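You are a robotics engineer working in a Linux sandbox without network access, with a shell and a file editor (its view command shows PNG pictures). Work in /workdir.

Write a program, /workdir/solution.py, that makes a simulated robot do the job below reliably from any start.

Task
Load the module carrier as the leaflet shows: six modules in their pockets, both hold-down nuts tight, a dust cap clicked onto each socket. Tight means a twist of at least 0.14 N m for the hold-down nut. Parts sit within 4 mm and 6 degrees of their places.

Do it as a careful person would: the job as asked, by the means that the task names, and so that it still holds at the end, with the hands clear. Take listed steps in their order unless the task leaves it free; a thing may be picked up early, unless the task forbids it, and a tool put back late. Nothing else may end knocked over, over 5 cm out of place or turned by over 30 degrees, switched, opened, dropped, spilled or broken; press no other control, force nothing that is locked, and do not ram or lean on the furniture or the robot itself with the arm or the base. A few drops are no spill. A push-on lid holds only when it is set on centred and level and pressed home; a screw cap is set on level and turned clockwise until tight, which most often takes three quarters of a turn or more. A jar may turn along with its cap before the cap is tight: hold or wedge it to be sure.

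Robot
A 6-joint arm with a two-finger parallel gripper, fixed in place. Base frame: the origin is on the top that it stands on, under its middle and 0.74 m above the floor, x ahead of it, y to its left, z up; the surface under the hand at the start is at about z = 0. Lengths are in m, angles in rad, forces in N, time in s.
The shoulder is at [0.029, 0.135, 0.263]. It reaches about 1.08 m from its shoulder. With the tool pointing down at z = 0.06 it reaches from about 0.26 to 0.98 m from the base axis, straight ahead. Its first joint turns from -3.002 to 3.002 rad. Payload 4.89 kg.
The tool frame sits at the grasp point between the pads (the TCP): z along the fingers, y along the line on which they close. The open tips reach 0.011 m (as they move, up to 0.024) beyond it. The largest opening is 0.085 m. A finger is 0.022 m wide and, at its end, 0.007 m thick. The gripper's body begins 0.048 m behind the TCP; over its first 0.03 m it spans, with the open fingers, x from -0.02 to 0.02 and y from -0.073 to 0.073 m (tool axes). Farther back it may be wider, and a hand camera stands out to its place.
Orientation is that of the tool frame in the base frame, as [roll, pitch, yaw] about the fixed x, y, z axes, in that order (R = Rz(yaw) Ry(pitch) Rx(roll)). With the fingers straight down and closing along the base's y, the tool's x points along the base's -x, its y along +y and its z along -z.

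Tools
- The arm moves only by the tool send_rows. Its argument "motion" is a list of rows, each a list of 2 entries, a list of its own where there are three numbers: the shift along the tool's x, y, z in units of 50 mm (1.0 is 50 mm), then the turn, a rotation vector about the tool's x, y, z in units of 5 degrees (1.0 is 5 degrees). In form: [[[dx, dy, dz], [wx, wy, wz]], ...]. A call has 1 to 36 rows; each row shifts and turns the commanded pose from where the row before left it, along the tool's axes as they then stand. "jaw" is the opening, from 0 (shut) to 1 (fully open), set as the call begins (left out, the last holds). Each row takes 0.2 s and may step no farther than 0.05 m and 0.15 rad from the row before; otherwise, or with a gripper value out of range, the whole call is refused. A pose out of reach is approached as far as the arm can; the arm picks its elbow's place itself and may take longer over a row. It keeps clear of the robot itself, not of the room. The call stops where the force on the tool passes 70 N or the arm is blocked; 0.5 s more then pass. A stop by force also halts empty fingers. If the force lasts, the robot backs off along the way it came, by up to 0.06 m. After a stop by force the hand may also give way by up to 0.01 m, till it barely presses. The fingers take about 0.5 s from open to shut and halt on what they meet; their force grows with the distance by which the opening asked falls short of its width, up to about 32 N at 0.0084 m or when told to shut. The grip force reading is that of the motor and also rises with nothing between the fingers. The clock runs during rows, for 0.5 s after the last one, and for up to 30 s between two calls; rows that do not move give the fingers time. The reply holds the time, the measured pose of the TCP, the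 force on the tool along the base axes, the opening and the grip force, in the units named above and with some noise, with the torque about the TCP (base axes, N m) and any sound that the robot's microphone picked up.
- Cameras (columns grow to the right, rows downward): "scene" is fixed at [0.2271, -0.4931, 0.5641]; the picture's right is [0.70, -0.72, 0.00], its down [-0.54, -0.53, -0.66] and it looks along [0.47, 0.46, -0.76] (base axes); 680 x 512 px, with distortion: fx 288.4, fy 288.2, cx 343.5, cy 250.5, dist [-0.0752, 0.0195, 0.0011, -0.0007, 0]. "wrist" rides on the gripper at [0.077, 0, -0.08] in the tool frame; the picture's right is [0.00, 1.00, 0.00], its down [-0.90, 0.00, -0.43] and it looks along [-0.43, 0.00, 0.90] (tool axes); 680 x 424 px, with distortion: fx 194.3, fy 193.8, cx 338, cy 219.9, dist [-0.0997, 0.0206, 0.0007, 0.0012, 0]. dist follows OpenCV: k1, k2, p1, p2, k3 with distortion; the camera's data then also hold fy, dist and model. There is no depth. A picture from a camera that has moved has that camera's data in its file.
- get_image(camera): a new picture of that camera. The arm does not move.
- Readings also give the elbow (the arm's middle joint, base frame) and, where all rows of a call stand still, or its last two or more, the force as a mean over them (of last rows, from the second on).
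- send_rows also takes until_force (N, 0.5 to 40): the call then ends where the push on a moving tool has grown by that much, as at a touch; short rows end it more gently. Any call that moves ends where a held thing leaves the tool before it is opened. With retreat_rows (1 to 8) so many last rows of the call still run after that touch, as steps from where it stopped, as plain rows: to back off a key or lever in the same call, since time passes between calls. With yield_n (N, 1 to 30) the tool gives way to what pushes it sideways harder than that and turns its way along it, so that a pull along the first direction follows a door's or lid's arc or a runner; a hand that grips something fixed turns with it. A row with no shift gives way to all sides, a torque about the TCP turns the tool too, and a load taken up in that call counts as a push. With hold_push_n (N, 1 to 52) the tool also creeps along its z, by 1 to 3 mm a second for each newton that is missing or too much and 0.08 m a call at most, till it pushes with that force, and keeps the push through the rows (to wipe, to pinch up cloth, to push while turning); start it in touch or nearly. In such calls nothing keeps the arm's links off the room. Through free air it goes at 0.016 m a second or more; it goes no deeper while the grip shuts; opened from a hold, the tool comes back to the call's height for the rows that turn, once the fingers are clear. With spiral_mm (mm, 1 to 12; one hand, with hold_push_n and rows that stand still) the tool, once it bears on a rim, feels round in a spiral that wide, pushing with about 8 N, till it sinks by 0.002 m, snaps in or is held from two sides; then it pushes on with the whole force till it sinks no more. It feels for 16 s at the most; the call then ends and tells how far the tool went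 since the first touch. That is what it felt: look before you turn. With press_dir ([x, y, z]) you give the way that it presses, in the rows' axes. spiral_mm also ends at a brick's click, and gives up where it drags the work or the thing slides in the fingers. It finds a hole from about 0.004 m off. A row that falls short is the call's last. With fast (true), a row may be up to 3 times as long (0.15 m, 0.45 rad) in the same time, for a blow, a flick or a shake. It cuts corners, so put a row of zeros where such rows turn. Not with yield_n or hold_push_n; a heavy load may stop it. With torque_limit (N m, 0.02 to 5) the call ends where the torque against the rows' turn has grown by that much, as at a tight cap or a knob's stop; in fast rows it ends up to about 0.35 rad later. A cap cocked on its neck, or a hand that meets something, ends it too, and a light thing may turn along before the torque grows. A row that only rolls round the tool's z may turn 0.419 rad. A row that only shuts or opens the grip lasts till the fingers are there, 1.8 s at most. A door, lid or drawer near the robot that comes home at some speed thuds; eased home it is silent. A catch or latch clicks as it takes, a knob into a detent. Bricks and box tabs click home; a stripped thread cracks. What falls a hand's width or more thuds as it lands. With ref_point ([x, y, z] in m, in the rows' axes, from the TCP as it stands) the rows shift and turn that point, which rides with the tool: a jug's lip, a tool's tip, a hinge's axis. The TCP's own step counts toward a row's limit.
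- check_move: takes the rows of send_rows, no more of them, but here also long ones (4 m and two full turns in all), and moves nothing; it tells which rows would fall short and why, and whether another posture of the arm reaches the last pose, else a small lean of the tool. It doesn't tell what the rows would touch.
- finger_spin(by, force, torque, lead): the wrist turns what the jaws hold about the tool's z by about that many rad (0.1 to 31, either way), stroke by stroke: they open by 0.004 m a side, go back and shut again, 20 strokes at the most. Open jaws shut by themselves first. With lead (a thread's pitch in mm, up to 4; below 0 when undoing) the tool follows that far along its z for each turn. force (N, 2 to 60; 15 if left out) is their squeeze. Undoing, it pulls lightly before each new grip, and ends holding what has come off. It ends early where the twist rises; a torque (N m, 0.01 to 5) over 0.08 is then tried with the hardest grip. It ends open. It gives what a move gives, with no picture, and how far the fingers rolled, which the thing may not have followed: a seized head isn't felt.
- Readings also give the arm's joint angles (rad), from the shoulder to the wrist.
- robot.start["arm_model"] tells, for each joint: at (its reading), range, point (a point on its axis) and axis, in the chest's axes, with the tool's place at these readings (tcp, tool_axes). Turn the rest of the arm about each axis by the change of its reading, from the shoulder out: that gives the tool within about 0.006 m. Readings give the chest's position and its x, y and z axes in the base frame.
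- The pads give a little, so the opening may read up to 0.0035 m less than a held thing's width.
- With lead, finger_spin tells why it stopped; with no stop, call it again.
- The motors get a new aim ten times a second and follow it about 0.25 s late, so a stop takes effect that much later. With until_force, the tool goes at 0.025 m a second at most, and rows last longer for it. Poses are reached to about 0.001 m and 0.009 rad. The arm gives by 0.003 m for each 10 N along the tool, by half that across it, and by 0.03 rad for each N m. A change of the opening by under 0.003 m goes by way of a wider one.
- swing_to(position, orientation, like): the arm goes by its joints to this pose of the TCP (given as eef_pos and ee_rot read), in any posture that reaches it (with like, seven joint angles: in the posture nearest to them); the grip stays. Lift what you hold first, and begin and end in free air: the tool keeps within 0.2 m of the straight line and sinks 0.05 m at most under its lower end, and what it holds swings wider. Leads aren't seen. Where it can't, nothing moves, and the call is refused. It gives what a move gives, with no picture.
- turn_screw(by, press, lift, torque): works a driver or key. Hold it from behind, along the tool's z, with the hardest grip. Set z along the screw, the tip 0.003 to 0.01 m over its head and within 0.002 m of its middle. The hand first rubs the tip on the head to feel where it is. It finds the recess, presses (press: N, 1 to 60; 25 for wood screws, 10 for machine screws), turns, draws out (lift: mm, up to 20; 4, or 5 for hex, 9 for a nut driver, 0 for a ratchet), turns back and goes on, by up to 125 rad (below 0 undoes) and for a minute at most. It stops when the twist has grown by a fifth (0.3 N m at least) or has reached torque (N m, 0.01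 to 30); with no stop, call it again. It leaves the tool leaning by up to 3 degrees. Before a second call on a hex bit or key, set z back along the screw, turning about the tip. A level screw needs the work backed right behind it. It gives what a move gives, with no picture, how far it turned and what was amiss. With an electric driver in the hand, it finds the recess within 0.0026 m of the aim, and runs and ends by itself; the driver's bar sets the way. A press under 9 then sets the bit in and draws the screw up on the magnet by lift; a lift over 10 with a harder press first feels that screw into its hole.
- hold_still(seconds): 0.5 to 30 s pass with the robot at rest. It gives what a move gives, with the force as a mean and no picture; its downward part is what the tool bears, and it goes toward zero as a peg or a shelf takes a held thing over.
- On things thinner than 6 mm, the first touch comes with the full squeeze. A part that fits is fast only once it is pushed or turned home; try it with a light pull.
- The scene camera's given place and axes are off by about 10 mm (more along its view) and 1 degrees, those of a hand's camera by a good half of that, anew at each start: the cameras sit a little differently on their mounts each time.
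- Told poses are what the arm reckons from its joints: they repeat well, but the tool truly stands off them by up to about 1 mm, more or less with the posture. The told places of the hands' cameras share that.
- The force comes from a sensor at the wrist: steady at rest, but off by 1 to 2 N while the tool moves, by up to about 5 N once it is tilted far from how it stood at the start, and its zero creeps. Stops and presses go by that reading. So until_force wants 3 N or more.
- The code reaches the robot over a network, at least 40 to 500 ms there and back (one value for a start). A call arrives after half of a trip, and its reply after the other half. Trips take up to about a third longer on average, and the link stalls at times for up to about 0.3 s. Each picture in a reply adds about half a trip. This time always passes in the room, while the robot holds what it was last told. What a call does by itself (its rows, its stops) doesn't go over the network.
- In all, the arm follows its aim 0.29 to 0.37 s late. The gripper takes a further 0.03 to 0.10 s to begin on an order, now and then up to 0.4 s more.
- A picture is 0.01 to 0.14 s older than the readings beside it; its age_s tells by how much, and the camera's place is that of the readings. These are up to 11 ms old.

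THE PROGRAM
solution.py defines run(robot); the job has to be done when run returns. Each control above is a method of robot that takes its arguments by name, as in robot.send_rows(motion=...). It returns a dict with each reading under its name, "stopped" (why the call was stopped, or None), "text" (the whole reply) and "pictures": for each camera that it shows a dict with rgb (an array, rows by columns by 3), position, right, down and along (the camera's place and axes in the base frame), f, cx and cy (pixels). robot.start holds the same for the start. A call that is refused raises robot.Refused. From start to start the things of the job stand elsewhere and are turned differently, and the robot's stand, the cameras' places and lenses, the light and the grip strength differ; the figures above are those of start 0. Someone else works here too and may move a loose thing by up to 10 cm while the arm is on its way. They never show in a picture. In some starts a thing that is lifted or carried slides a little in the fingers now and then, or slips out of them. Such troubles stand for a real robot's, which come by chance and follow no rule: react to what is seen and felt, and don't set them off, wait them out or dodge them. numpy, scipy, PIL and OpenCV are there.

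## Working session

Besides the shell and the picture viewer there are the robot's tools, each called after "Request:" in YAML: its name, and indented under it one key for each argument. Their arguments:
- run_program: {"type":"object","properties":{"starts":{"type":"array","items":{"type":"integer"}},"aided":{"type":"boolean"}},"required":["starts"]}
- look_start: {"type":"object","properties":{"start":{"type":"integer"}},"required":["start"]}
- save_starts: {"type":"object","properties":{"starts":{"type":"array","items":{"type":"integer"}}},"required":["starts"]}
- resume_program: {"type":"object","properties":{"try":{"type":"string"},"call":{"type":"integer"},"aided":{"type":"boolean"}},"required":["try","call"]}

Start 0 reads:
clock: 0.0
eef_pos: [0.3885, 0.2126, 0.2538]
ee_rot: [-3.142, 0.0, 3.141]
ft_force: [0.0, 0.0, 0.0]
wrist_torque: [0.0, 0.0, 0.0]
opening: 0.0852
finger_force: 0.0
joint angles: [0.225, -0.185, 0.0, 2.246, 2.061, 1.571, 0.225]
elbow: [-0.0171, -0.0111, 0.6809]
chest position: [0.0, -0.0, 0.263]
chest axes: [[1.0, 0.0, 0.0], [0.0, 1.0, 0.0], [0.0, 0.0, 1.0]]
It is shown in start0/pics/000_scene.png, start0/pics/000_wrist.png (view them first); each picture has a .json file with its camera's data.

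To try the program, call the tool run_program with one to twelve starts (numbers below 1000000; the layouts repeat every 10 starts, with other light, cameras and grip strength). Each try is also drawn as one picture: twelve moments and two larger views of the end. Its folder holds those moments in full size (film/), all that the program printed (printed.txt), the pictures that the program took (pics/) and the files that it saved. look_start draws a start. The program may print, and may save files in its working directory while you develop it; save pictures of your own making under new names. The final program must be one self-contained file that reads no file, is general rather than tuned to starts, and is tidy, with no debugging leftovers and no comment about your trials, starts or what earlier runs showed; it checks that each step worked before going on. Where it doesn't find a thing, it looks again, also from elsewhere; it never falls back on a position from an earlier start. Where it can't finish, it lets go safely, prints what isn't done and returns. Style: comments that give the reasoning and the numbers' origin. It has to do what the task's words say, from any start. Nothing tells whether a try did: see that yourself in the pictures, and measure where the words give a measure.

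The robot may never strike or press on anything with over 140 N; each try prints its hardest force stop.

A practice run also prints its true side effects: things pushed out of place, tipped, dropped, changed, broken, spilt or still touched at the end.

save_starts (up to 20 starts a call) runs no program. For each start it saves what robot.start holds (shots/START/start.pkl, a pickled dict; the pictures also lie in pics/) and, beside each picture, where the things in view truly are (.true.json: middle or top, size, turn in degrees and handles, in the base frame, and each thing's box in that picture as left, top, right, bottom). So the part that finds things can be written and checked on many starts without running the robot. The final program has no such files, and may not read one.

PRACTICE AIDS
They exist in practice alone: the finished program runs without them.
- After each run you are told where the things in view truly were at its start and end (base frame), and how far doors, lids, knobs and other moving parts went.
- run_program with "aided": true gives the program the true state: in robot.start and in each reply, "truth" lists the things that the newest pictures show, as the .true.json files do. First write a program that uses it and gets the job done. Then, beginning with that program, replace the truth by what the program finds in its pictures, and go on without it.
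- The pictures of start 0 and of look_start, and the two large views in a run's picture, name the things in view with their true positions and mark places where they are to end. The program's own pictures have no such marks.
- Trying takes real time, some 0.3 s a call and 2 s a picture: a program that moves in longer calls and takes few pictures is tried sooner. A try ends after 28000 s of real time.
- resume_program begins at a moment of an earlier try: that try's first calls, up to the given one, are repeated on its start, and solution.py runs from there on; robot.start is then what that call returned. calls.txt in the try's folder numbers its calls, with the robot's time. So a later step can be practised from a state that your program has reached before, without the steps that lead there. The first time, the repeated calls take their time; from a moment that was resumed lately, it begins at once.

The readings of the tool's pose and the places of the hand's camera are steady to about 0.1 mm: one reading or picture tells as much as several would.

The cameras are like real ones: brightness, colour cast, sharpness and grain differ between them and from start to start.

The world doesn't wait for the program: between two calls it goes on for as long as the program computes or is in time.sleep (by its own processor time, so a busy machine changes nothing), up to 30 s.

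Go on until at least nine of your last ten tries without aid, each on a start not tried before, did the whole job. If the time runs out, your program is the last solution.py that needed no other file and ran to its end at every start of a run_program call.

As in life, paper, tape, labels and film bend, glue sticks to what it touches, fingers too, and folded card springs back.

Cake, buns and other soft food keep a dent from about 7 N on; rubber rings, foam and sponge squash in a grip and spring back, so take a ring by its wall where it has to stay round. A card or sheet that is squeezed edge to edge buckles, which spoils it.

```bash
cd /workdir; ls -laR . | head -50; cat start0/pics/*.json; nproc; free -g; python3 -c "import cv2, numpy, scipy; print(cv2.__version__, numpy.__version__, scipy.__version__)"; pip list 2>/dev/null | head -50
```

```text
.:
total 16
drwxr-xr-x  4 agent agent 4096 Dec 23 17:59 .
drwxr-xr-x 22 root  root  4096 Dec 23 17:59 ..
drwxr-xr-x  2 agent agent 4096 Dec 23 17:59 pics
drwxr-xr-x  3 agent agent 4096 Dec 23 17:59 start0

./pics:
total 8
drwxr-xr-x 2 agent agent 4096 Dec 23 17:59 .
drwxr-xr-x 4 agent agent 4096 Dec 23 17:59 ..

./start0:
total 12
drwxr-xr-x 3 agent agent 4096 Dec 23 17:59 .
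drwxr-xr-x 4 agent agent 4096 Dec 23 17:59 ..
drwxr-xr-x 2 agent agent 4096 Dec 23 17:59 pics

./start0/pics:
total 864
drwxr-xr-x 2 agent agent   4096 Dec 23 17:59 .
drwxr-xr-x 3 agent agent   4096 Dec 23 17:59 ..
-rw-r--r-- 1 agent agent    278 Jan  1  1970 000_scene.json
-rw-r--r-- 1 agent agent 470762 Jan  1  1970 000_scene.png
-rw-r--r-- 1 agent agent    273 Jan  1  1970 000_wrist.json
-rw-r--r-- 1 agent agent 396042 Jan  1  1970 000_wrist.png
{"position": [0.2271, -0.4931, 0.5641], "right": [0.6989, -0.7152, 0.0], "down": [-0.5403, -0.5281, -0.6551], "along": [0.4685, 0.4579, -0.7555], "f": 288.4, "cx": 343.5, "cy": 250.5, "fy": 288.2, "dist": [-0.0752, 0.0195, 0.0011, -0.0007, 0], "model": "radial", "age_s": 0.023}{"position": [0.3121, 0.2125, 0.3341], "right": [0.0013, 1.0, 0.0011], "down": [0.9027, -0.0017, 0.4301], "along": [0.4301, 0.0004, -0.9027], "f": 194.3, "cx": 338.0, "cy": 219.9, "fy": 193.8, "dist": [-0.0997, 0.0206, 0.0007, 0.0012, 0], "model": "radial", "age_s": 0.045}2
               total        used        free      shared  buff/cache   available
Mem:               3           0           3           0           0           3
Swap:              0           0           0
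4.12.0 2.3.5 1.16.1
```

View /workdir/start0/pics/000_scene.png

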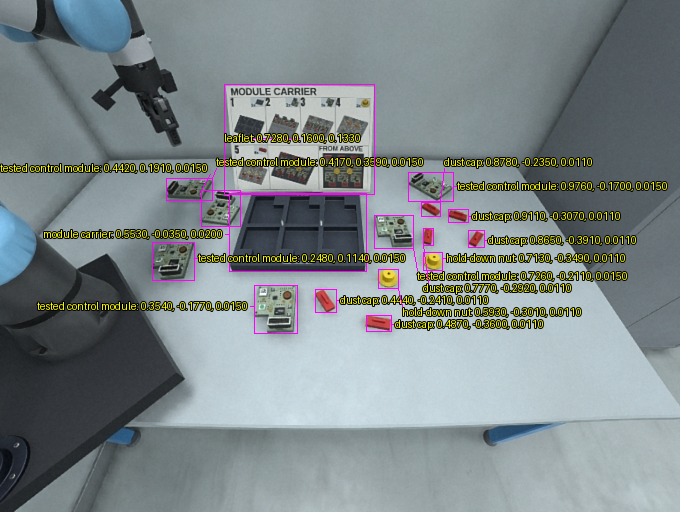

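View /workdir/start0/pics/000_wrist.png

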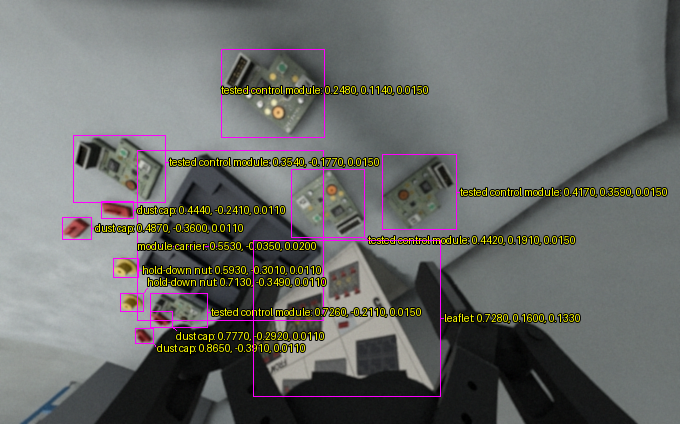

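Request:
save_starts:
  starts: [0,1,2,3,4,5,6,7,8,9,10,11,12,13,14,15,16,17,18,19]

```text
shots/0: start.pkl, pics/000_scene.true.json, pics/000_wrist.true.json
shots/1: start.pkl, pics/000_scene.true.json, pics/000_wrist.true.json
shots/2: start.pkl, pics/000_scene.true.json, pics/000_wrist.true.json
shots/3: start.pkl, pics/000_scene.true.json, pics/000_wrist.true.json
shots/4: start.pkl, pics/000_scene.true.json, pics/000_wrist.true.json
shots/5: start.pkl, pics/000_scene.true.json, pics/000_wrist.true.json
shots/6: start.pkl, pics/000_scene.true.json, pics/000_wrist.true.json
shots/7: start.pkl, pics/000_scene.true.json, pics/000_wrist.true.json
shots/8: start.pkl, pics/000_scene.true.json, pics/000_wrist.true.json
shots/9: start.pkl, pics/000_scene.true.json, pics/000_wrist.true.json
shots/10: start.pkl, pics/000_scene.true.json, pics/000_wrist.true.json
shots/11: start.pkl, pics/000_scene.true.json, pics/000_wrist.true.json
shots/12: start.pkl, pics/000_scene.true.json, pics/000_wrist.true.json
shots/13: start.pkl, pics/000_scene.true.json, pics/000_wrist.true.json
shots/14: start.pkl, pics/000_scene.true.json, pics/000_wrist.true.json
shots/15: start.pkl, pics/000_scene.true.json, pics/000_wrist.true.json
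shots/16: start.pkl, pics/000_scene.true.json, pics/000_wrist.true.json
shots/17: start.pkl, pics/000_scene.true.json, pics/000_wrist.true.json
shots/18: start.pkl, pics/000_scene.true.json, pics/000_wrist.true.json
shots/19: start.pkl, pics/000_scene.true.json, pics/000_wrist.true.json
```

```bash
cd /workdir; ls -R shots/0; cat shots/0/pics/000_scene.true.json; echo; python3 -c "
import pickle
s=pickle.load(open('shots/0/start.pkl','rb'))
for k,v in s.items():
    if k=='pictures':
        for c,p in v.items(): print(c,{a:(b if a!='rgb' else b.shape) for a,b in p.items()})
    else: print(k,':',v)
"
```

```text
shots/0:
pics
start.pkl

shots/0/pics:
000_scene.json
000_scene.png
000_scene.true.json
000_wrist.json
000_wrist.png
000_wrist.true.json
{"time_s": 0.0, "things": [{"name": "module carrier", "centre": [0.553, -0.035, 0.02], "size": [0.324, 0.272, 0.039], "yaw": -45.0, "tilt": 0, "foot_top_z": [0.0, 0.039], "box": [229, 193, 366, 271]}, {"name": "tested control module", "centre": [0.354, -0.177, 0.015], "size": [0.086, 0.112, 0.03], "yaw": 138.0, "tilt": 0, "foot_top_z": [0.0, 0.03], "box": [254, 285, 297, 333]}, {"name": "tested control module", "centre": [0.248, 0.114, 0.015], "size": [0.086, 0.112, 0.03], "yaw": 141.0, "tilt": 0, "foot_top_z": [0.0, 0.03], "box": [152, 242, 194, 280]}, {"name": "tested control module", "centre": [0.442, 0.191, 0.015], "size": [0.086, 0.112, 0.03], "yaw": -55.0, "tilt": 0, "foot_top_z": [0.0, 0.03], "box": [201, 190, 240, 226]}, {"name": "tested control module", "centre": [0.417, 0.359, 0.015], "size": [0.086, 0.112, 0.03], "yaw": 41.0, "tilt": 0, "foot_top_z": [0.0, 0.03], "box": [166, 178, 212, 200]}, {"name": "tested control module", "centre": [0.726, -0.211, 0.015], "size": [0.086, 0.112, 0.03], "yaw": 138.0, "tilt": 0, "foot_top_z":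 [0.0, 0.03], "box": [374, 215, 413, 248]}, {"name": "tested control module", "centre": [0.976, -0.17, 0.015], "size": [0.086, 0.112, 0.03], "yaw": -2.0, "tilt": 0, "foot_top_z": [0.0, 0.03], "box": [408, 172, 453, 201]}, {"name": "dust cap", "centre": [0.878, -0.235, 0.011], "size": [0.052, 0.022, 0.021], "yaw": -91.0, "tilt": 0, "foot_top_z": [0.0, 0.021], "box": [421, 202, 440, 216]}, {"name": "dust cap", "centre": [0.777, -0.292, 0.011], "size": [0.052, 0.022, 0.021], "yaw": -152.0, "tilt": 0, "foot_top_z": [0.0, 0.021], "box": [423, 228, 433, 245]}, {"name": "dust cap", "centre": [0.911, -0.307, 0.011], "size": [0.052, 0.022, 0.021], "yaw": -70.0, "tilt": 0, "foot_top_z": [0.0, 0.021], "box": [448, 209, 468, 222]}, {"name": "dust cap", "centre": [0.444, -0.241, 0.011], "size": [0.052, 0.022, 0.021], "yaw": 77.0, "tilt": 0, "foot_top_z": [0.0, 0.021], "box": [315, 289, 336, 312]}, {"name": "dust cap", "centre": [0.865, -0.391, 0.011], "size": [0.052, 0.022, 0.021], "yaw": 5.0, "tilt": 0, "foot_top_z": [0.0, 0.021], "box": [468, 230, 484, 247]}, {"name": "dust cap", "centre": [0.487, -0.36, 0.011], "size": [0.052, 0.022, 0.021], "yaw": -56.0, "tilt": 0, "foot_top_z": [0.0, 0.021], "box": [366, 315, 391, 331]}, {"name": "hold-down nut", "centre": [0.593, -0.301, 0.011], "size": [0.048, 0.048, 0.022], "yaw": -146.0, "tilt": 0, "foot_top_z": [0.0, 0.022], "box": [378, 269, 398, 288]}, {"name": "hold-down nut", "centre": [0.713, -0.349, 0.011], "size": [0.048, 0.048, 0.022], "yaw": 70.0, "tilt": 0, "foot_top_z": [0.0, 0.022], "box": [423, 252, 442, 270]}, {"name": "leaflet", "centre": [0.728, 0.16, 0.133], "size": [0.42, 0.193, 0.265], "yaw": -45.0, "tilt": 0, "foot_top_z": [0.0, 0.265], "box": [224, 84, 374, 194]}]}
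stopped : None
text : clock: 0.0
eef_pos: [0.3885, 0.2126, 0.2538]
ee_rot: [-3.142, 0.0, 3.141]
ft_force: [0.0, 0.0, 0.0]
wrist_torque: [0.0, 0.0, 0.0]
opening: 0.0852
finger_force: 0.0
joint angles: [0.225, -0.185, 0.0, 2.246, 2.061, 1.571, 0.225]
elbow: [-0.0171, -0.0111, 0.6809]
chest position: [0.0, -0.0, 0.263]
chest axes: [[1.0, 0.0, 0.0], [0.0, 1.0, 0.0], [0.0, 0.0, 1.0]]
clock : 0.0
eef_pos : [0.3885, 0.2126, 0.2538]
ee_rot : [-3.142, 0.0, 3.141]
ft_force : [0.0, 0.0, 0.0]
wrist_torque : [0.0, 0.0, 0.0]
opening : 0.0852
finger_force : 0.0
joint angles : [0.225, -0.185, 0.0, 2.246, 2.061, 1.571, 0.225]
elbow : [-0.0171, -0.0111, 0.6809]
chest position : [0.0, -0.0, 0.263]
chest axes : [[1.0, 0.0, 0.0], [0.0, 1.0, 0.0], [0.0, 0.0, 1.0]]
scene {'position': array([ 0.2271, -0.4931,  0.5641]), 'right': array([ 0.6989, -0.7152,  0.    ]), 'down': array([-0.5403, -0.5281, -0.6551]), 'along': array([ 0.4685,  0.4579, -0.7555]), 'f': 288.4, 'cx': 343.5, 'cy': 250.5, 'fy': 288.2, 'dist': array([-0.0752,  0.0195,  0.0011, -0.0007,  0.    ]), 'model': 'radial', 'age_s': 0.023, 'rgb': (512, 680, 3)}
wrist {'position': array([0.3121, 0.2125, 0.3341]), 'right': array([0.0013, 1.    , 0.0011]), 'down': array([ 0.9027, -0.0017,  0.4301]), 'along': array([ 4.301e-01,  4.000e-04, -9.027e-01]), 'f': 194.3, 'cx': 338.0, 'cy': 219.9, 'fy': 193.8, 'dist': array([-0.0997,  0.0206,  0.0007,  0.0012,  0.    ]), 'model': 'radial', 'age_s': 0.045, 'rgb': (424, 680, 3)}
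arm_model : {'at': [0.22462, -0.18413, 0.0, 2.24641, 2.06193, 1.57062, 0.22462], 'range': [[-2.96706, 2.96706], [-1.65806, 1.95477], [0.0, 0.0], [0.03491, 2.86234], [-1.15192, 4.76475], [-2.96706, 2.96706], [-3.05433, 3.05433]], 'point': [[0.06, 0.0, 0.0], [0.0293, 0.1345, 0.0], [0.0293, 0.1345, 0.0], [-0.0174, -0.0105, 0.4178], [0.3195, 0.0665, 0.2329], [0.2912, 0.1903, 0.2329], [0.3887, 0.2126, 0.1328]], 'axis': [[0.0, 0.0, 1.0], [-0.2228, 0.9749, 0.0], [0.0, 0.0, 0.0], [-0.2228, 0.9749, 0.0], [0.2228, -0.9749, 0.0], [-0.9749, -0.2228, 0.0002], [-0.0003, 0.0002, -1.0]], 'slides': [False, False, False, False, False, False, False], 'tcp': [0.3886, 0.2126, -0.0092], 'tool_axes': [[-1.0, -0.0001, 0.0003], [-0.0001, 1.0, 0.0002], [-0.0003, 0.0002, -1.0]]}
```

```bash
cd /workdir; python3 -c "
import pickle, json, numpy as np, cv2
ims=[]
for i in range(20):
    s=pickle.load(open(f'shots/{i}/start.pkl','rb'))
    t=json.load(open(f'shots/{i}/pics/000_scene.true.json'))
    print(i, s['eef_pos'], s['ee_rot'], s['pictures']['scene']['position'], s['pictures']['scene']['f'], s['pictures']['wrist']['f'],s['pictures']['wrist']['rgb'].shape, s['pictures']['scene']['rgb'].shape)
    if i<11:
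      for th in t['things']: print('    ',th['name'],th['centre'],th['size'],th['yaw'], 'r=%.2f'%np.hypot(*th['centre'][:2]))
    ims.append(s['pictures']['scene']['rgb'])
def pad(im): 
    o=np.zeros((512,680,3),np.uint8); h,w=im.shape[:2]; o[:min(h,512),:min(w,680)]=im[:512,:680]; return o
for k in range(3):
    g=np.vstack([np.hstack([pad(ims[k*6+r*3+c]) for c in range(3)]) for r in range(2)])
    cv2.imwrite(f'/tmp/g{k}.png',g[...,::-1])
"
```

```text
0 [0.3885, 0.2126, 0.2538] [-3.142, 0.0, 3.141] [ 0.2271 -0.4931  0.5641] 288.4 194.3 (424, 680, 3) (512, 680, 3)
     module carrier [0.553, -0.035, 0.02] [0.324, 0.272, 0.039] -45.0 r=0.55
     tested control module [0.354, -0.177, 0.015] [0.086, 0.112, 0.03] 138.0 r=0.40
     tested control module [0.248, 0.114, 0.015] [0.086, 0.112, 0.03] 141.0 r=0.27
     tested control module [0.442, 0.191, 0.015] [0.086, 0.112, 0.03] -55.0 r=0.48
     tested control module [0.417, 0.359, 0.015] [0.086, 0.112, 0.03] 41.0 r=0.55
     tested control module [0.726, -0.211, 0.015] [0.086, 0.112, 0.03] 138.0 r=0.76
     tested control module [0.976, -0.17, 0.015] [0.086, 0.112, 0.03] -2.0 r=0.99
     dust cap [0.878, -0.235, 0.011] [0.052, 0.022, 0.021] -91.0 r=0.91
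     dust cap [0.777, -0.292, 0.011] [0.052, 0.022, 0.021] -152.0 r=0.83
     dust cap [0.911, -0.307, 0.011] [0.052, 0.022, 0.021] -70.0 r=0.96
     dust cap [0.444, -0.241, 0.011] [0.052, 0.022, 0.021] 77.0 r=0.51
     dust cap [0.865, -0.391, 0.011] [0.052, 0.022, 0.021] 5.0 r=0.95
     dust cap [0.487, -0.36, 0.011] [0.052, 0.022, 0.021] -56.0 r=0.61
     hold-down nut [0.593, -0.301, 0.011] [0.048, 0.048, 0.022] -146.0 r=0.67
     hold-down nut [0.713, -0.349, 0.011] [0.048, 0.048, 0.022] 70.0 r=0.79
     leaflet [0.728, 0.16, 0.133] [0.42, 0.193, 0.265] -45.0 r=0.75
1 [0.3403, -0.3622, 0.3057] [3.142, 0.002, -3.14] [0.2215 0.4888 0.566 ] 337.5 194.3 (424, 680, 3) (512, 680, 3)
     module carrier [0.537, -0.05, 0.02] [0.324, 0.272, 0.039] -45.0 r=0.54
     tested control module [0.246, -0.02, 0.015] [0.086, 0.112, 0.03] -52.0 r=0.25
     tested control module [0.178, 0.233, 0.015] [0.086, 0.112, 0.03] -81.0 r=0.29
     tested control module [0.303, 0.139, 0.015] [0.086, 0.112, 0.03] 96.0 r=0.33
     tested control module [0.427, 0.272, 0.015] [0.086, 0.112, 0.03] 88.0 r=0.51
     tested control module [0.697, -0.255, 0.015] [0.086, 0.112, 0.03] -141.0 r=0.74
     tested control module [0.877, -0.215, 0.015] [0.086, 0.112, 0.03] -166.0 r=0.90
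     dust cap [0.784, -0.155, 0.011] [0.052, 0.022, 0.021] -116.0 r=0.80
     dust cap [0.594, -0.314, 0.011] [0.052, 0.022, 0.021] 54.0 r=0.67
     dust cap [0.759, -0.431, 0.011] [0.052, 0.022, 0.021] -117.0 r=0.87
     dust cap [0.884, -0.373, 0.011] [0.052, 0.022, 0.021] -116.0 r=0.96
     dust cap [0.433, -0.246, 0.011] [0.052, 0.022, 0.021] -59.0 r=0.50
     dust cap [0.702, -0.41, 0.011] [0.052, 0.022, 0.021] -143.0 r=0.81
     hold-down nut [0.695, -0.512, 0.011] [0.048, 0.048, 0.022] 120.0 r=0.86
     hold-down nut [0.611, -0.473, 0.011] [0.048, 0.048, 0.022] 14.0 r=0.77
2 [0.366, -0.305, 0.2723] [3.141, 0.0, 3.141] [ 0.2265 -0.6412  0.5657] 386.4 194.3 (424, 680, 3) (512, 680, 3)
     module carrier [0.515, -0.112, 0.02] [0.324, 0.272, 0.039] -48.0 r=0.53
     tested control module [0.227, -0.011, 0.015] [0.086, 0.112, 0.03] 131.0 r=0.23
     tested control module [0.174, 0.173, 0.015] [0.086, 0.112, 0.03] -142.0 r=0.25
     tested control module [0.376, 0.096, 0.015] [0.086, 0.112, 0.03] 47.0 r=0.39
     tested control module [0.347, 0.323, 0.015] [0.086, 0.112, 0.03] 99.0 r=0.47
     tested control module [0.715, -0.257, 0.015] [0.086, 0.112, 0.03] -27.0 r=0.76
     tested control module [0.923, -0.231, 0.015] [0.086, 0.112, 0.03] 116.0 r=0.95
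     dust cap [0.535, -0.388, 0.011] [0.052, 0.022, 0.021] 17.0 r=0.66
     dust cap [0.556, -0.542, 0.011] [0.052, 0.022, 0.021] -58.0 r=0.78
     dust cap [0.686, -0.422, 0.011] [0.052, 0.022, 0.021] 77.0 r=0.81
     dust cap [0.835, -0.361, 0.011] [0.052, 0.022, 0.021] -134.0 r=0.91
     dust cap [0.943, -0.412, 0.011] [0.052, 0.022, 0.021] -52.0 r=1.03
     dust cap [0.649, -0.352, 0.011] [0.052, 0.022, 0.021] 90.0 r=0.74
     hold-down nut [0.431, -0.379, 0.011] [0.048, 0.048, 0.022] -109.0 r=0.57
     hold-down nut [0.757, -0.567, 0.011] [0.048, 0.048, 0.022] -50.0 r=0.95
3 [0.3329, -0.3463, 0.274] [3.141, -0.002, -3.14] [ 0.0553 -0.4976  0.5616] 272.4 194.3 (424, 680, 3) (512, 680, 3)
     module carrier [0.349, -0.295, 0.02] [0.324, 0.272, 0.039] -88.0 r=0.46
     tested control module [0.224, -0.065, 0.015] [0.086, 0.112, 0.03] -85.0 r=0.23
     tested control module [0.193, 0.083, 0.015] [0.086, 0.112, 0.03] -59.0 r=0.21
     tested control module [0.382, -0.038, 0.015] [0.086, 0.112, 0.03] -92.0 r=0.38
     tested control module [0.571, 0.0, 0.015] [0.086, 0.112, 0.03] -5.0 r=0.57
     tested control module [0.388, -0.542, 0.015] [0.086, 0.112, 0.03] 167.0 r=0.67
     tested control module [0.524, -0.727, 0.015] [0.086, 0.112, 0.03] 59.0 r=0.90
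     dust cap [0.141, -0.319, 0.011] [0.052, 0.022, 0.021] -108.0 r=0.35
     dust cap [0.115, -0.684, 0.011] [0.052, 0.022, 0.021] -95.0 r=0.69
     dust cap [0.15, -0.758, 0.011] [0.052, 0.022, 0.021] 114.0 r=0.77
     dust cap [0.238, -0.546, 0.011] [0.052, 0.022, 0.021] -125.0 r=0.60
     dust cap [0.295, -0.73, 0.011] [0.052, 0.022, 0.021] -5.0 r=0.79
     dust cap [0.167, -0.523, 0.011] [0.052, 0.022, 0.021] 172.0 r=0.55
     hold-down nut [0.249, -0.624, 0.011] [0.048, 0.048, 0.022] -80.0 r=0.67
     hold-down nut [0.072, -0.536, 0.011] [0.048, 0.048, 0.022] -108.0 r=0.54
     leaflet [0.623, -0.302, 0.133] [0.42, 0.193, 0.265] -88.0 r=0.69
4 [0.4563, -0.0882, 0.2815] [3.141, 0.0, -3.141] [0.2239 0.4919 0.5639] 272.6 194.3 (424, 680, 3) (512, 680, 3)
     module carrier [0.47, 0.027, 0.02] [0.324, 0.272, 0.039] -48.0 r=0.47
     tested control module [0.237, 0.133, 0.015] [0.086, 0.112, 0.03] -55.0 r=0.27
     tested control module [0.086, 0.176, 0.015] [0.086, 0.112, 0.03] -48.0 r=0.20
     tested control module [0.422, 0.342, 0.015] [0.086, 0.112, 0.03] -160.0 r=0.54
     tested control module [0.118, 0.329, 0.015] [0.086, 0.112, 0.03] 38.0 r=0.35
     tested control module [0.705, -0.124, 0.015] [0.086, 0.112, 0.03] -78.0 r=0.72
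     tested control module [0.919, -0.216, 0.015] [0.086, 0.112, 0.03] 1.0 r=0.94
     dust cap [0.727, -0.374, 0.011] [0.052, 0.022, 0.021] 91.0 r=0.82
     dust cap [0.689, -0.286, 0.011] [0.052, 0.022, 0.021] -14.0 r=0.75
     dust cap [0.569, -0.365, 0.011] [0.052, 0.022, 0.021] 143.0 r=0.68
     dust cap [0.305, -0.24, 0.011] [0.052, 0.022, 0.021] -146.0 r=0.39
     dust cap [0.378, -0.259, 0.011] [0.052, 0.022, 0.021] 47.0 r=0.46
     dust cap [0.327, -0.349, 0.011] [0.052, 0.022, 0.021] 31.0 r=0.48
     hold-down nut [0.411, -0.368, 0.011] [0.048, 0.048, 0.022] 39.0 r=0.55
     hold-down nut [0.263, -0.122, 0.011] [0.048, 0.048, 0.022] 92.0 r=0.29
     leaflet [0.698, 0.189, 0.133] [0.42, 0.193, 0.265] -46.0 r=0.72
5 [0.2292, -0.4607, 0.2691] [3.141, 0.0, 3.141] [ 0.3998 -0.6485  0.721 ] 264.1 194.3 (424, 680, 3) (512, 680, 3)
     module carrier [0.332, -0.418, 0.02] [0.324, 0.272, 0.039] -84.0 r=0.53
     tested control module [0.27, -0.17, 0.015] [0.086, 0.112, 0.03] 96.0 r=0.32
     tested control module [0.263, -0.035, 0.015] [0.086, 0.112, 0.03] -104.0 r=0.27
     tested control module [0.422, -0.148, 0.015] [0.086, 0.112, 0.03] 59.0 r=0.45
     tested control module [0.458, 0.024, 0.015] [0.086, 0.112, 0.03] 13.0 r=0.46
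     tested control module [0.427, -0.686, 0.015] [0.086, 0.112, 0.03] -96.0 r=0.81
     tested control module [0.506, -0.853, 0.015] [0.086, 0.112, 0.03] -159.0 r=0.99
     dust cap [0.045, -0.451, 0.011] [0.052, 0.022, 0.021] 50.0 r=0.45
     dust cap [0.58, -0.676, 0.011] [0.052, 0.022, 0.021] -13.0 r=0.89
     dust cap [0.109, -0.666, 0.011] [0.052, 0.022, 0.021] 93.0 r=0.67
     dust cap [0.214, -0.643, 0.011] [0.052, 0.022, 0.021] 112.0 r=0.68
     dust cap [0.031, -0.738, 0.011] [0.052, 0.022, 0.021] -55.0 r=0.74
     dust cap [0.284, -0.897, 0.011] [0.052, 0.022, 0.021] 60.0 r=0.94
     hold-down nut [0.308, -0.767, 0.011] [0.048, 0.048, 0.022] -164.0 r=0.83
     hold-down nut [0.196, -0.888, 0.011] [0.048, 0.048, 0.022] -65.0 r=0.91
     leaflet [0.634, -0.415, 0.133] [0.42, 0.193, 0.265] -90.0 r=0.76
6 [0.2382, 0.4476, 0.3227] [3.142, 0.0, 3.141] [0.4022 0.6446 0.7221] 306.6 194.3 (424, 680, 3) (512, 680, 3)
     module carrier [0.675, 0.214, 0.02] [0.324, 0.272, 0.039] -137.0 r=0.71
     tested control module [0.574, 0.502, 0.015] [0.086, 0.112, 0.03] -33.0 r=0.76
     tested control module [0.834, 0.677, 0.015] [0.086, 0.112, 0.03] -75.0 r=1.07
     tested control module [0.889, 0.378, 0.015] [0.086, 0.112, 0.03] -160.0 r=0.97
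     tested control module [0.975, 0.524, 0.015] [0.086, 0.112, 0.03] 149.0 r=1.11
     tested control module [0.53, 0.014, 0.015] [0.086, 0.112, 0.03] -131.0 r=0.53
     tested control module [0.442, -0.185, 0.015] [0.086, 0.112, 0.03] 44.0 r=0.48
     dust cap [0.455, 0.352, 0.011] [0.052, 0.022, 0.021] -60.0 r=0.58
     dust cap [0.387, 0.183, 0.011] [0.052, 0.022, 0.021] 65.0 r=0.43
     dust cap [0.334, 0.275, 0.011] [0.052, 0.022, 0.021] -74.0 r=0.43
     dust cap [0.288, 0.123, 0.011] [0.052, 0.022, 0.021] -144.0 r=0.31
     dust cap [0.443, 0.082, 0.011] [0.052, 0.022, 0.021] 120.0 r=0.45
     dust cap [0.325, 0.072, 0.011] [0.052, 0.022, 0.021] 82.0 r=0.33
     hold-down nut [0.406, 0.035, 0.011] [0.048, 0.048, 0.022] 41.0 r=0.41
     hold-down nut [0.276, -0.078, 0.011] [0.048, 0.048, 0.022] -28.0 r=0.29
7 [0.2159, -0.597, 0.2951] [-3.141, 0.0, -3.14] [ 0.3981 -0.6484  0.5606] 252.1 194.3 (424, 680, 3) (512, 680, 3)
     module carrier [0.218, -0.352, 0.02] [0.324, 0.272, 0.039] 4.0 r=0.41
     tested control module [0.192, -0.077, 0.015] [0.086, 0.112, 0.03] 73.0 r=0.21
     tested control module [0.262, 0.105, 0.015] [0.086, 0.112, 0.03] -17.0 r=0.28
     tested control module [0.348, -0.113, 0.015] [0.086, 0.112, 0.03] 25.0 r=0.37
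     tested control module [0.445, 0.126, 0.015] [0.086, 0.112, 0.03] -76.0 r=0.46
     tested control module [0.389, -0.578, 0.015] [0.086, 0.112, 0.03] -81.0 r=0.70
     tested control module [0.371, -0.687, 0.015] [0.086, 0.112, 0.03] -90.0 r=0.78
     dust cap [0.127, -0.557, 0.011] [0.052, 0.022, 0.021] -71.0 r=0.57
     dust cap [0.41, -0.805, 0.011] [0.052, 0.022, 0.021] -31.0 r=0.90
     dust cap [0.05, -0.645, 0.011] [0.052, 0.022, 0.021] 147.0 r=0.65
     dust cap [0.249, -0.848, 0.011] [0.052, 0.022, 0.021] -33.0 r=0.88
     dust cap [0.153, -0.761, 0.011] [0.052, 0.022, 0.021] 17.0 r=0.78
     dust cap [0.269, -0.734, 0.011] [0.052, 0.022, 0.021] -160.0 r=0.78
     hold-down nut [0.184, -0.692, 0.011] [0.048, 0.048, 0.022] -116.0 r=0.72
     hold-down nut [0.209, -0.564, 0.011] [0.048, 0.048, 0.022] -81.0 r=0.60
8 [0.5393, -0.1522, 0.3438] [-3.141, 0.0, 3.141] [ 0.222  -0.6419  0.7235] 302.8 194.3 (424, 680, 3) (512, 680, 3)
     module carrier [0.402, -0.225, 0.02] [0.324, 0.272, 0.039] 46.0 r=0.46
     tested control module [0.247, -0.04, 0.015] [0.086, 0.112, 0.03] -178.0 r=0.25
     tested control module [0.409, 0.319, 0.015] [0.086, 0.112, 0.03] -138.0 r=0.52
     tested control module [0.35, 0.187, 0.015] [0.086, 0.112, 0.03] 96.0 r=0.40
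     tested control module [0.509, 0.039, 0.015] [0.086, 0.112, 0.03] 144.0 r=0.51
     tested control module [0.827, -0.202, 0.015] [0.086, 0.112, 0.03] -62.0 r=0.85
     tested control module [0.97, -0.309, 0.015] [0.086, 0.112, 0.03] 42.0 r=1.02
     dust cap [0.69, -0.432, 0.011] [0.052, 0.022, 0.021] -5.0 r=0.81
     dust cap [0.757, -0.293, 0.011] [0.052, 0.022, 0.021] 42.0 r=0.81
     dust cap [0.654, -0.288, 0.011] [0.052, 0.022, 0.021] -18.0 r=0.71
     dust cap [0.562, -0.359, 0.011] [0.052, 0.022, 0.021] -160.0 r=0.67
     dust cap [0.635, -0.105, 0.011] [0.052, 0.022, 0.021] 67.0 r=0.64
     dust cap [0.631, -0.395, 0.011] [0.052, 0.022, 0.021] -108.0 r=0.74
     hold-down nut [0.864, -0.398, 0.011] [0.048, 0.048, 0.022] 53.0 r=0.95
     hold-down nut [0.792, -0.592, 0.011] [0.048, 0.048, 0.022] 32.0 r=0.99
     leaflet [0.695, 0.12, 0.133] [0.42, 0.193, 0.265] -44.0 r=0.71
9 [0.4502, -0.2158, 0.2422] [3.142, 0.0, 3.141] [ 0.2216 -0.4993  0.5606] 252.1 194.3 (424, 680, 3) (512, 680, 3)
     module carrier [0.307, -0.341, 0.02] [0.324, 0.272, 0.039] -87.0 r=0.46
     tested control module [0.208, -0.08, 0.015] [0.086, 0.112, 0.03] -114.0 r=0.22
     tested control module [0.197, 0.068, 0.015] [0.086, 0.112, 0.03] 65.0 r=0.21
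     tested control module [0.389, -0.109, 0.015] [0.086, 0.112, 0.03] -94.0 r=0.40
     tested control module [0.459, 0.054, 0.015] [0.086, 0.112, 0.03] 124.0 r=0.46
     tested control module [0.291, -0.693, 0.015] [0.086, 0.112, 0.03] -2.0 r=0.75
     tested control module [0.534, -0.664, 0.015] [0.086, 0.112, 0.03] 149.0 r=0.85
     dust cap [0.407, -0.56, 0.011] [0.052, 0.022, 0.021] 93.0 r=0.69
     dust cap [0.028, -0.656, 0.011] [0.052, 0.022, 0.021] 97.0 r=0.66
     dust cap [0.307, -0.892, 0.011] [0.052, 0.022, 0.021] -57.0 r=0.94
     dust cap [0.058, -0.782, 0.011] [0.052, 0.022, 0.021] 82.0 r=0.78
     dust cap [0.148, -0.686, 0.011] [0.052, 0.022, 0.021] -95.0 r=0.70
     dust cap [0.185, -0.802, 0.011] [0.052, 0.022, 0.021] -93.0 r=0.82
     hold-down nut [0.097, -0.455, 0.011] [0.048, 0.048, 0.022] 141.0 r=0.47
     hold-down nut [0.197, -0.572, 0.011] [0.048, 0.048, 0.022] 114.0 r=0.60
     leaflet [0.569, -0.287, 0.133] [0.42, 0.193, 0.265] -89.0 r=0.64
10 [0.5078, -0.0848, 0.3115] [3.141, 0.0, 3.142] [ 0.4032 -0.6388  0.5661] 323.7 194.3 (424, 680, 3) (512, 680, 3)
     module carrier [0.553, -0.035, 0.02] [0.324, 0.272, 0.039] -45.0 r=0.55
     tested control module [0.354, -0.177, 0.015] [0.086, 0.112, 0.03] 138.0 r=0.40
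     tested control module [0.248, 0.114, 0.015] [0.086, 0.112, 0.03] 141.0 r=0.27
     tested control module [0.442, 0.191, 0.015] [0.086, 0.112, 0.03] -55.0 r=0.48
     tested control module [0.417, 0.359, 0.015] [0.086, 0.112, 0.03] 41.0 r=0.55
     tested control module [0.726, -0.211, 0.015] [0.086, 0.112, 0.03] 138.0 r=0.76
     tested control module [0.976, -0.17, 0.015] [0.086, 0.112, 0.03] -2.0 r=0.99
     dust cap [0.878, -0.235, 0.011] [0.052, 0.022, 0.021] -91.0 r=0.91
     dust cap [0.777, -0.292, 0.011] [0.052, 0.022, 0.021] -152.0 r=0.83
     dust cap [0.911, -0.307, 0.011] [0.052, 0.022, 0.021] -70.0 r=0.96
     dust cap [0.444, -0.241, 0.011] [0.052, 0.022, 0.021] 77.0 r=0.51
     dust cap [0.865, -0.391, 0.011] [0.052, 0.022, 0.021] 5.0 r=0.95
     dust cap [0.487, -0.36, 0.011] [0.052, 0.022, 0.021] -56.0 r=0.61
     hold-down nut [0.593, -0.301, 0.011] [0.048, 0.048, 0.022] -146.0 r=0.67
     hold-down nut [0.713, -0.349, 0.011] [0.048, 0.048, 0.022] 70.0 r=0.79
     leaflet [0.728, 0.16, 0.133] [0.42, 0.193, 0.265] -45.0 r=0.75
11 [0.3917, -0.3763, 0.3317] [-3.14, 0.0, -3.14] [0.2264 0.4929 0.7243] 364.3 194.3 (424, 680, 3) (512, 680, 3)
12 [0.275, -0.3573, 0.3103] [3.142, 0.0, 3.141] [ 0.4018 -0.6414  0.5638] 371.3 194.3 (424, 680, 3) (512, 680, 3)
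13 [-0.1314, -0.765, 0.2515] [3.141, 0.0, 3.141] [ 0.3934 -0.6494  0.722 ] 252.1 194.3 (424, 680, 3) (512, 680, 3)
14 [0.5479, 0.0794, 0.2768] [3.142, -0.002, 3.14] [ 0.4021 -0.6388  0.5661] 382.1 194.3 (424, 680, 3) (512, 680, 3)
15 [0.1563, -0.5873, 0.3011] [-3.14, 0.0, 3.14] [ 0.3984 -0.6485  0.5589] 252.1 194.3 (424, 680, 3) (512, 680, 3)
16 [0.4167, -0.2281, 0.2532] [3.142, 0.002, 3.14] [0.2242 0.6391 0.5665] 347.5 194.3 (424, 680, 3) (512, 680, 3)
17 [0.1621, -0.5603, 0.3058] [3.141, 0.0, 3.141] [ 0.4002 -0.6455  0.7211] 286.6 194.3 (424, 680, 3) (512, 680, 3)
18 [0.3855, -0.061, 0.2778] [3.141, 0.0, -3.14] [ 0.0599 -0.6413  0.5689] 358.6 194.3 (424, 680, 3) (512, 680, 3)
19 [0.4906, -0.2563, 0.2956] [-3.14, 0.0, -3.142] [ 0.4018 -0.6464  0.721 ] 276.5 194.3 (424, 680, 3) (512, 680, 3)
```

View /tmp/g0.png

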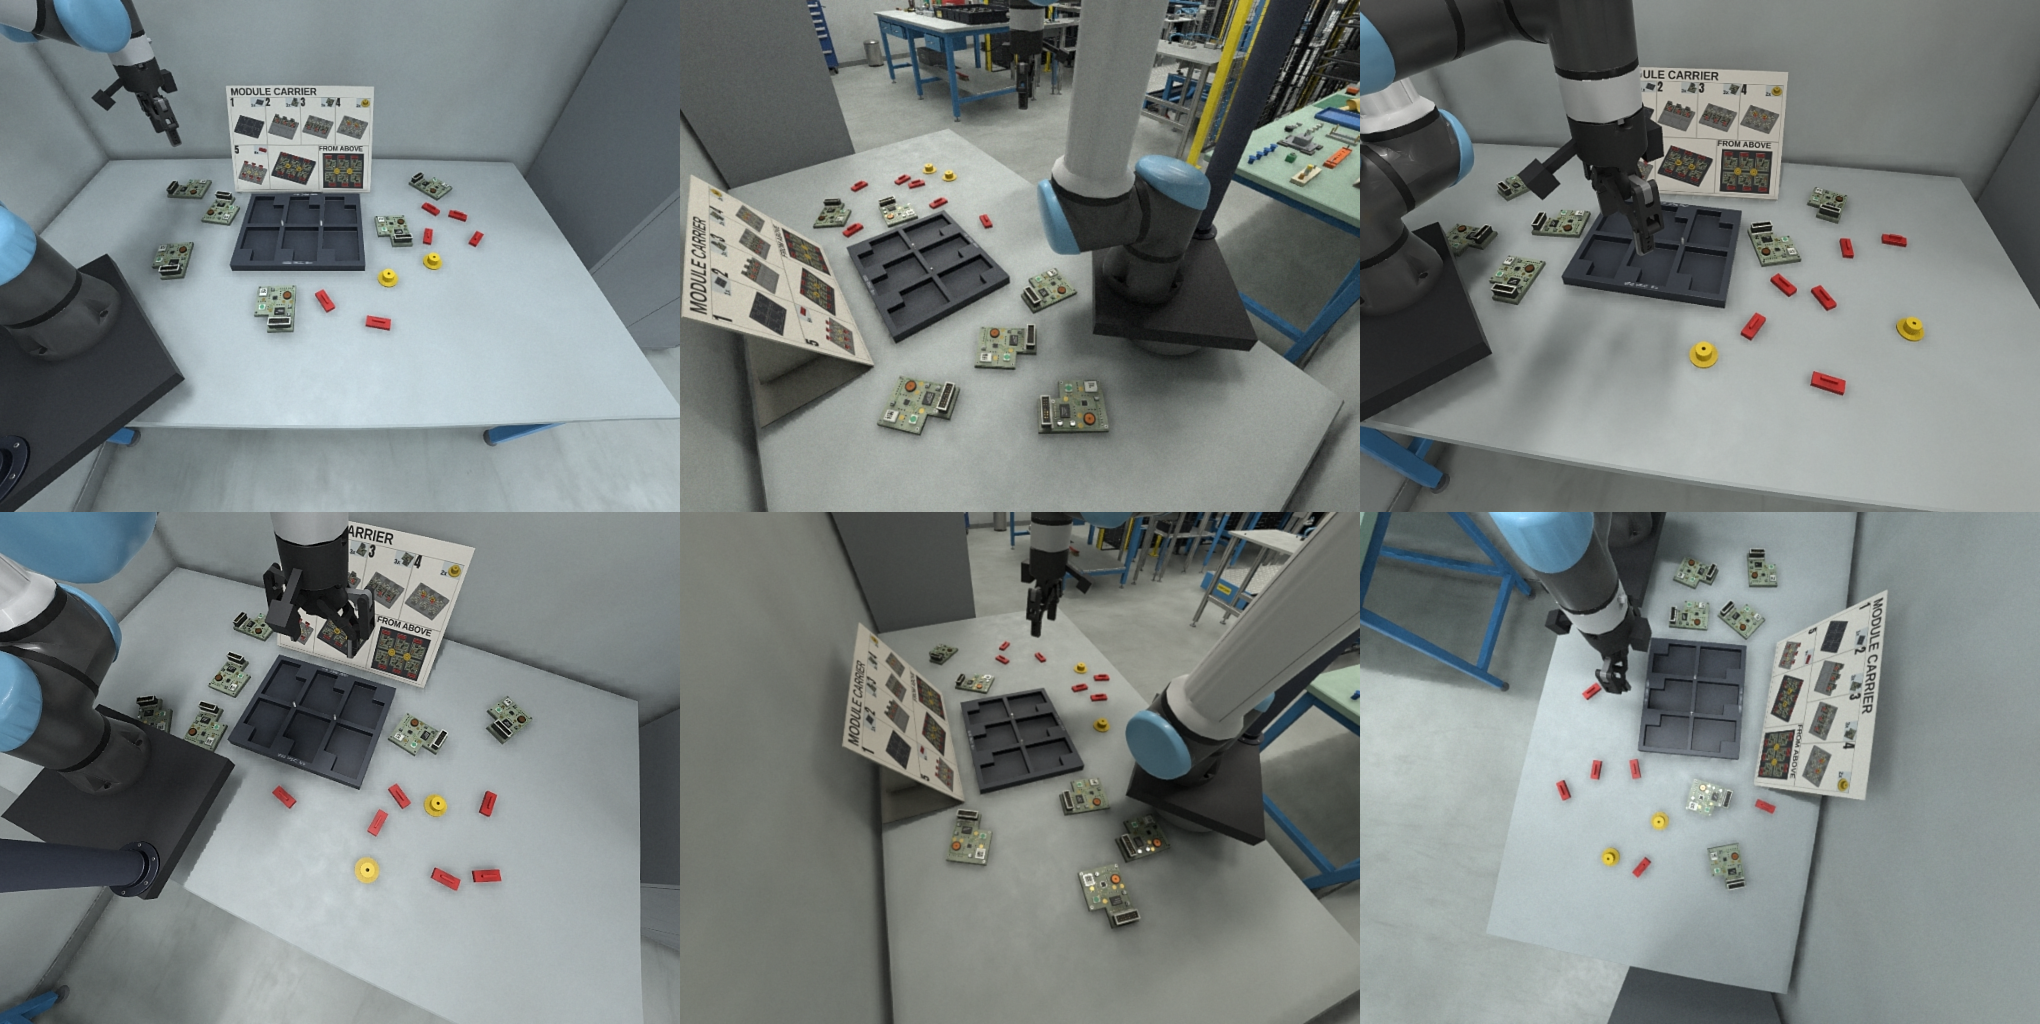

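View /tmp/g1.png

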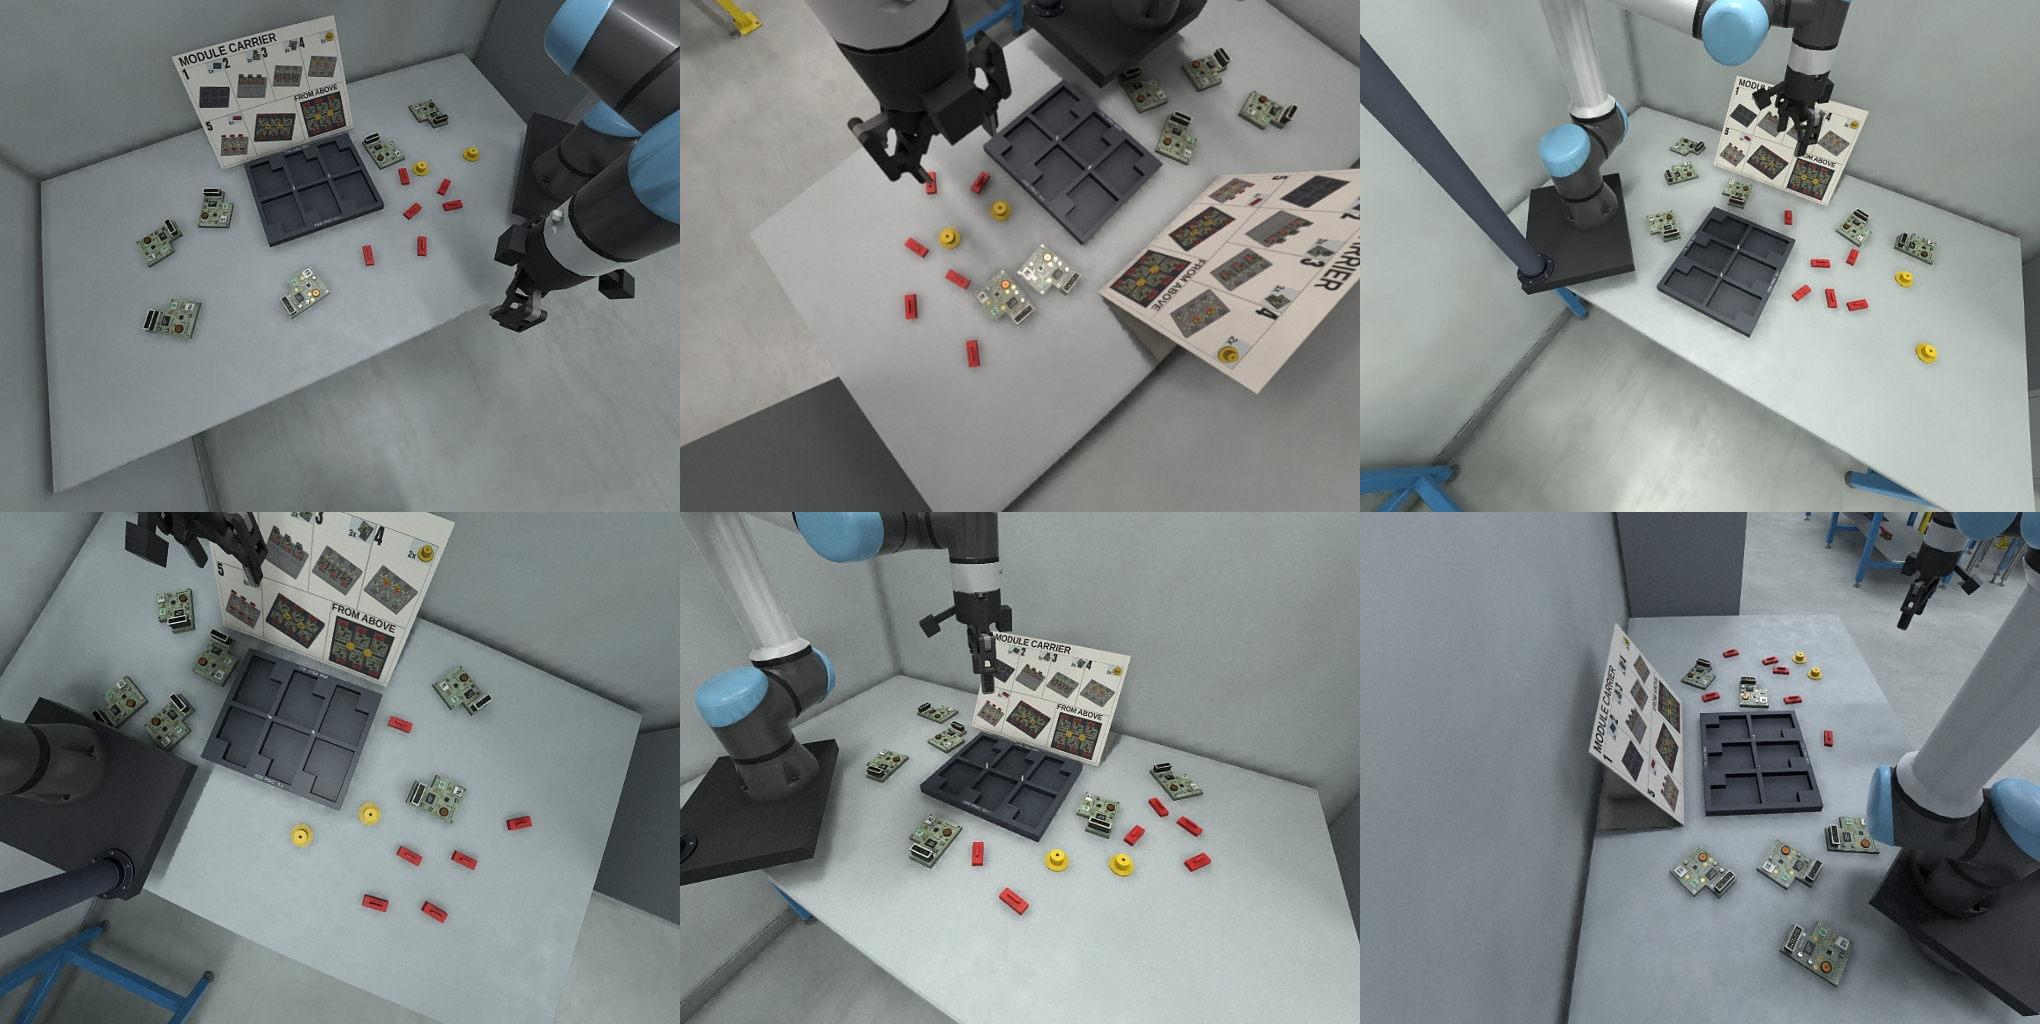

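```bash
cd /workdir; python3 -c "
import pickle, json, numpy as np, cv2
ims=[]
for i in range(12,20):
    s=pickle.load(open(f'shots/{i}/start.pkl','rb'))
    ims.append(s['pictures']['scene']['rgb'])
g=np.vstack([np.hstack([ims[r*3+c] if r*3+c<8 else ims[0]*0 for c in range(3)]) for r in range(3)])
cv2.imwrite('/tmp/g2.png',g[...,::-1])
ims=[]
for i in range(12):
    s=pickle.load(open(f'shots/{i}/start.pkl','rb'))
    ims.append(s['pictures']['wrist']['rgb'])
g=np.vstack([np.hstack([ims[r*3+c] for c in range(3)]) for r in range(4)])
cv2.imwrite('/tmp/g3.png',g[...,::-1])
s=pickle.load(open(f'shots/9/start.pkl','rb'))
im=s['pictures']['scene']['rgb'][0:320,190:470]
cv2.imwrite('/tmp/z.png',cv2.resize(im,None,fx=4,fy=4,interpolation=cv2.INTER_CUBIC)[...,::-1])
"
```

```text
(no output)
```

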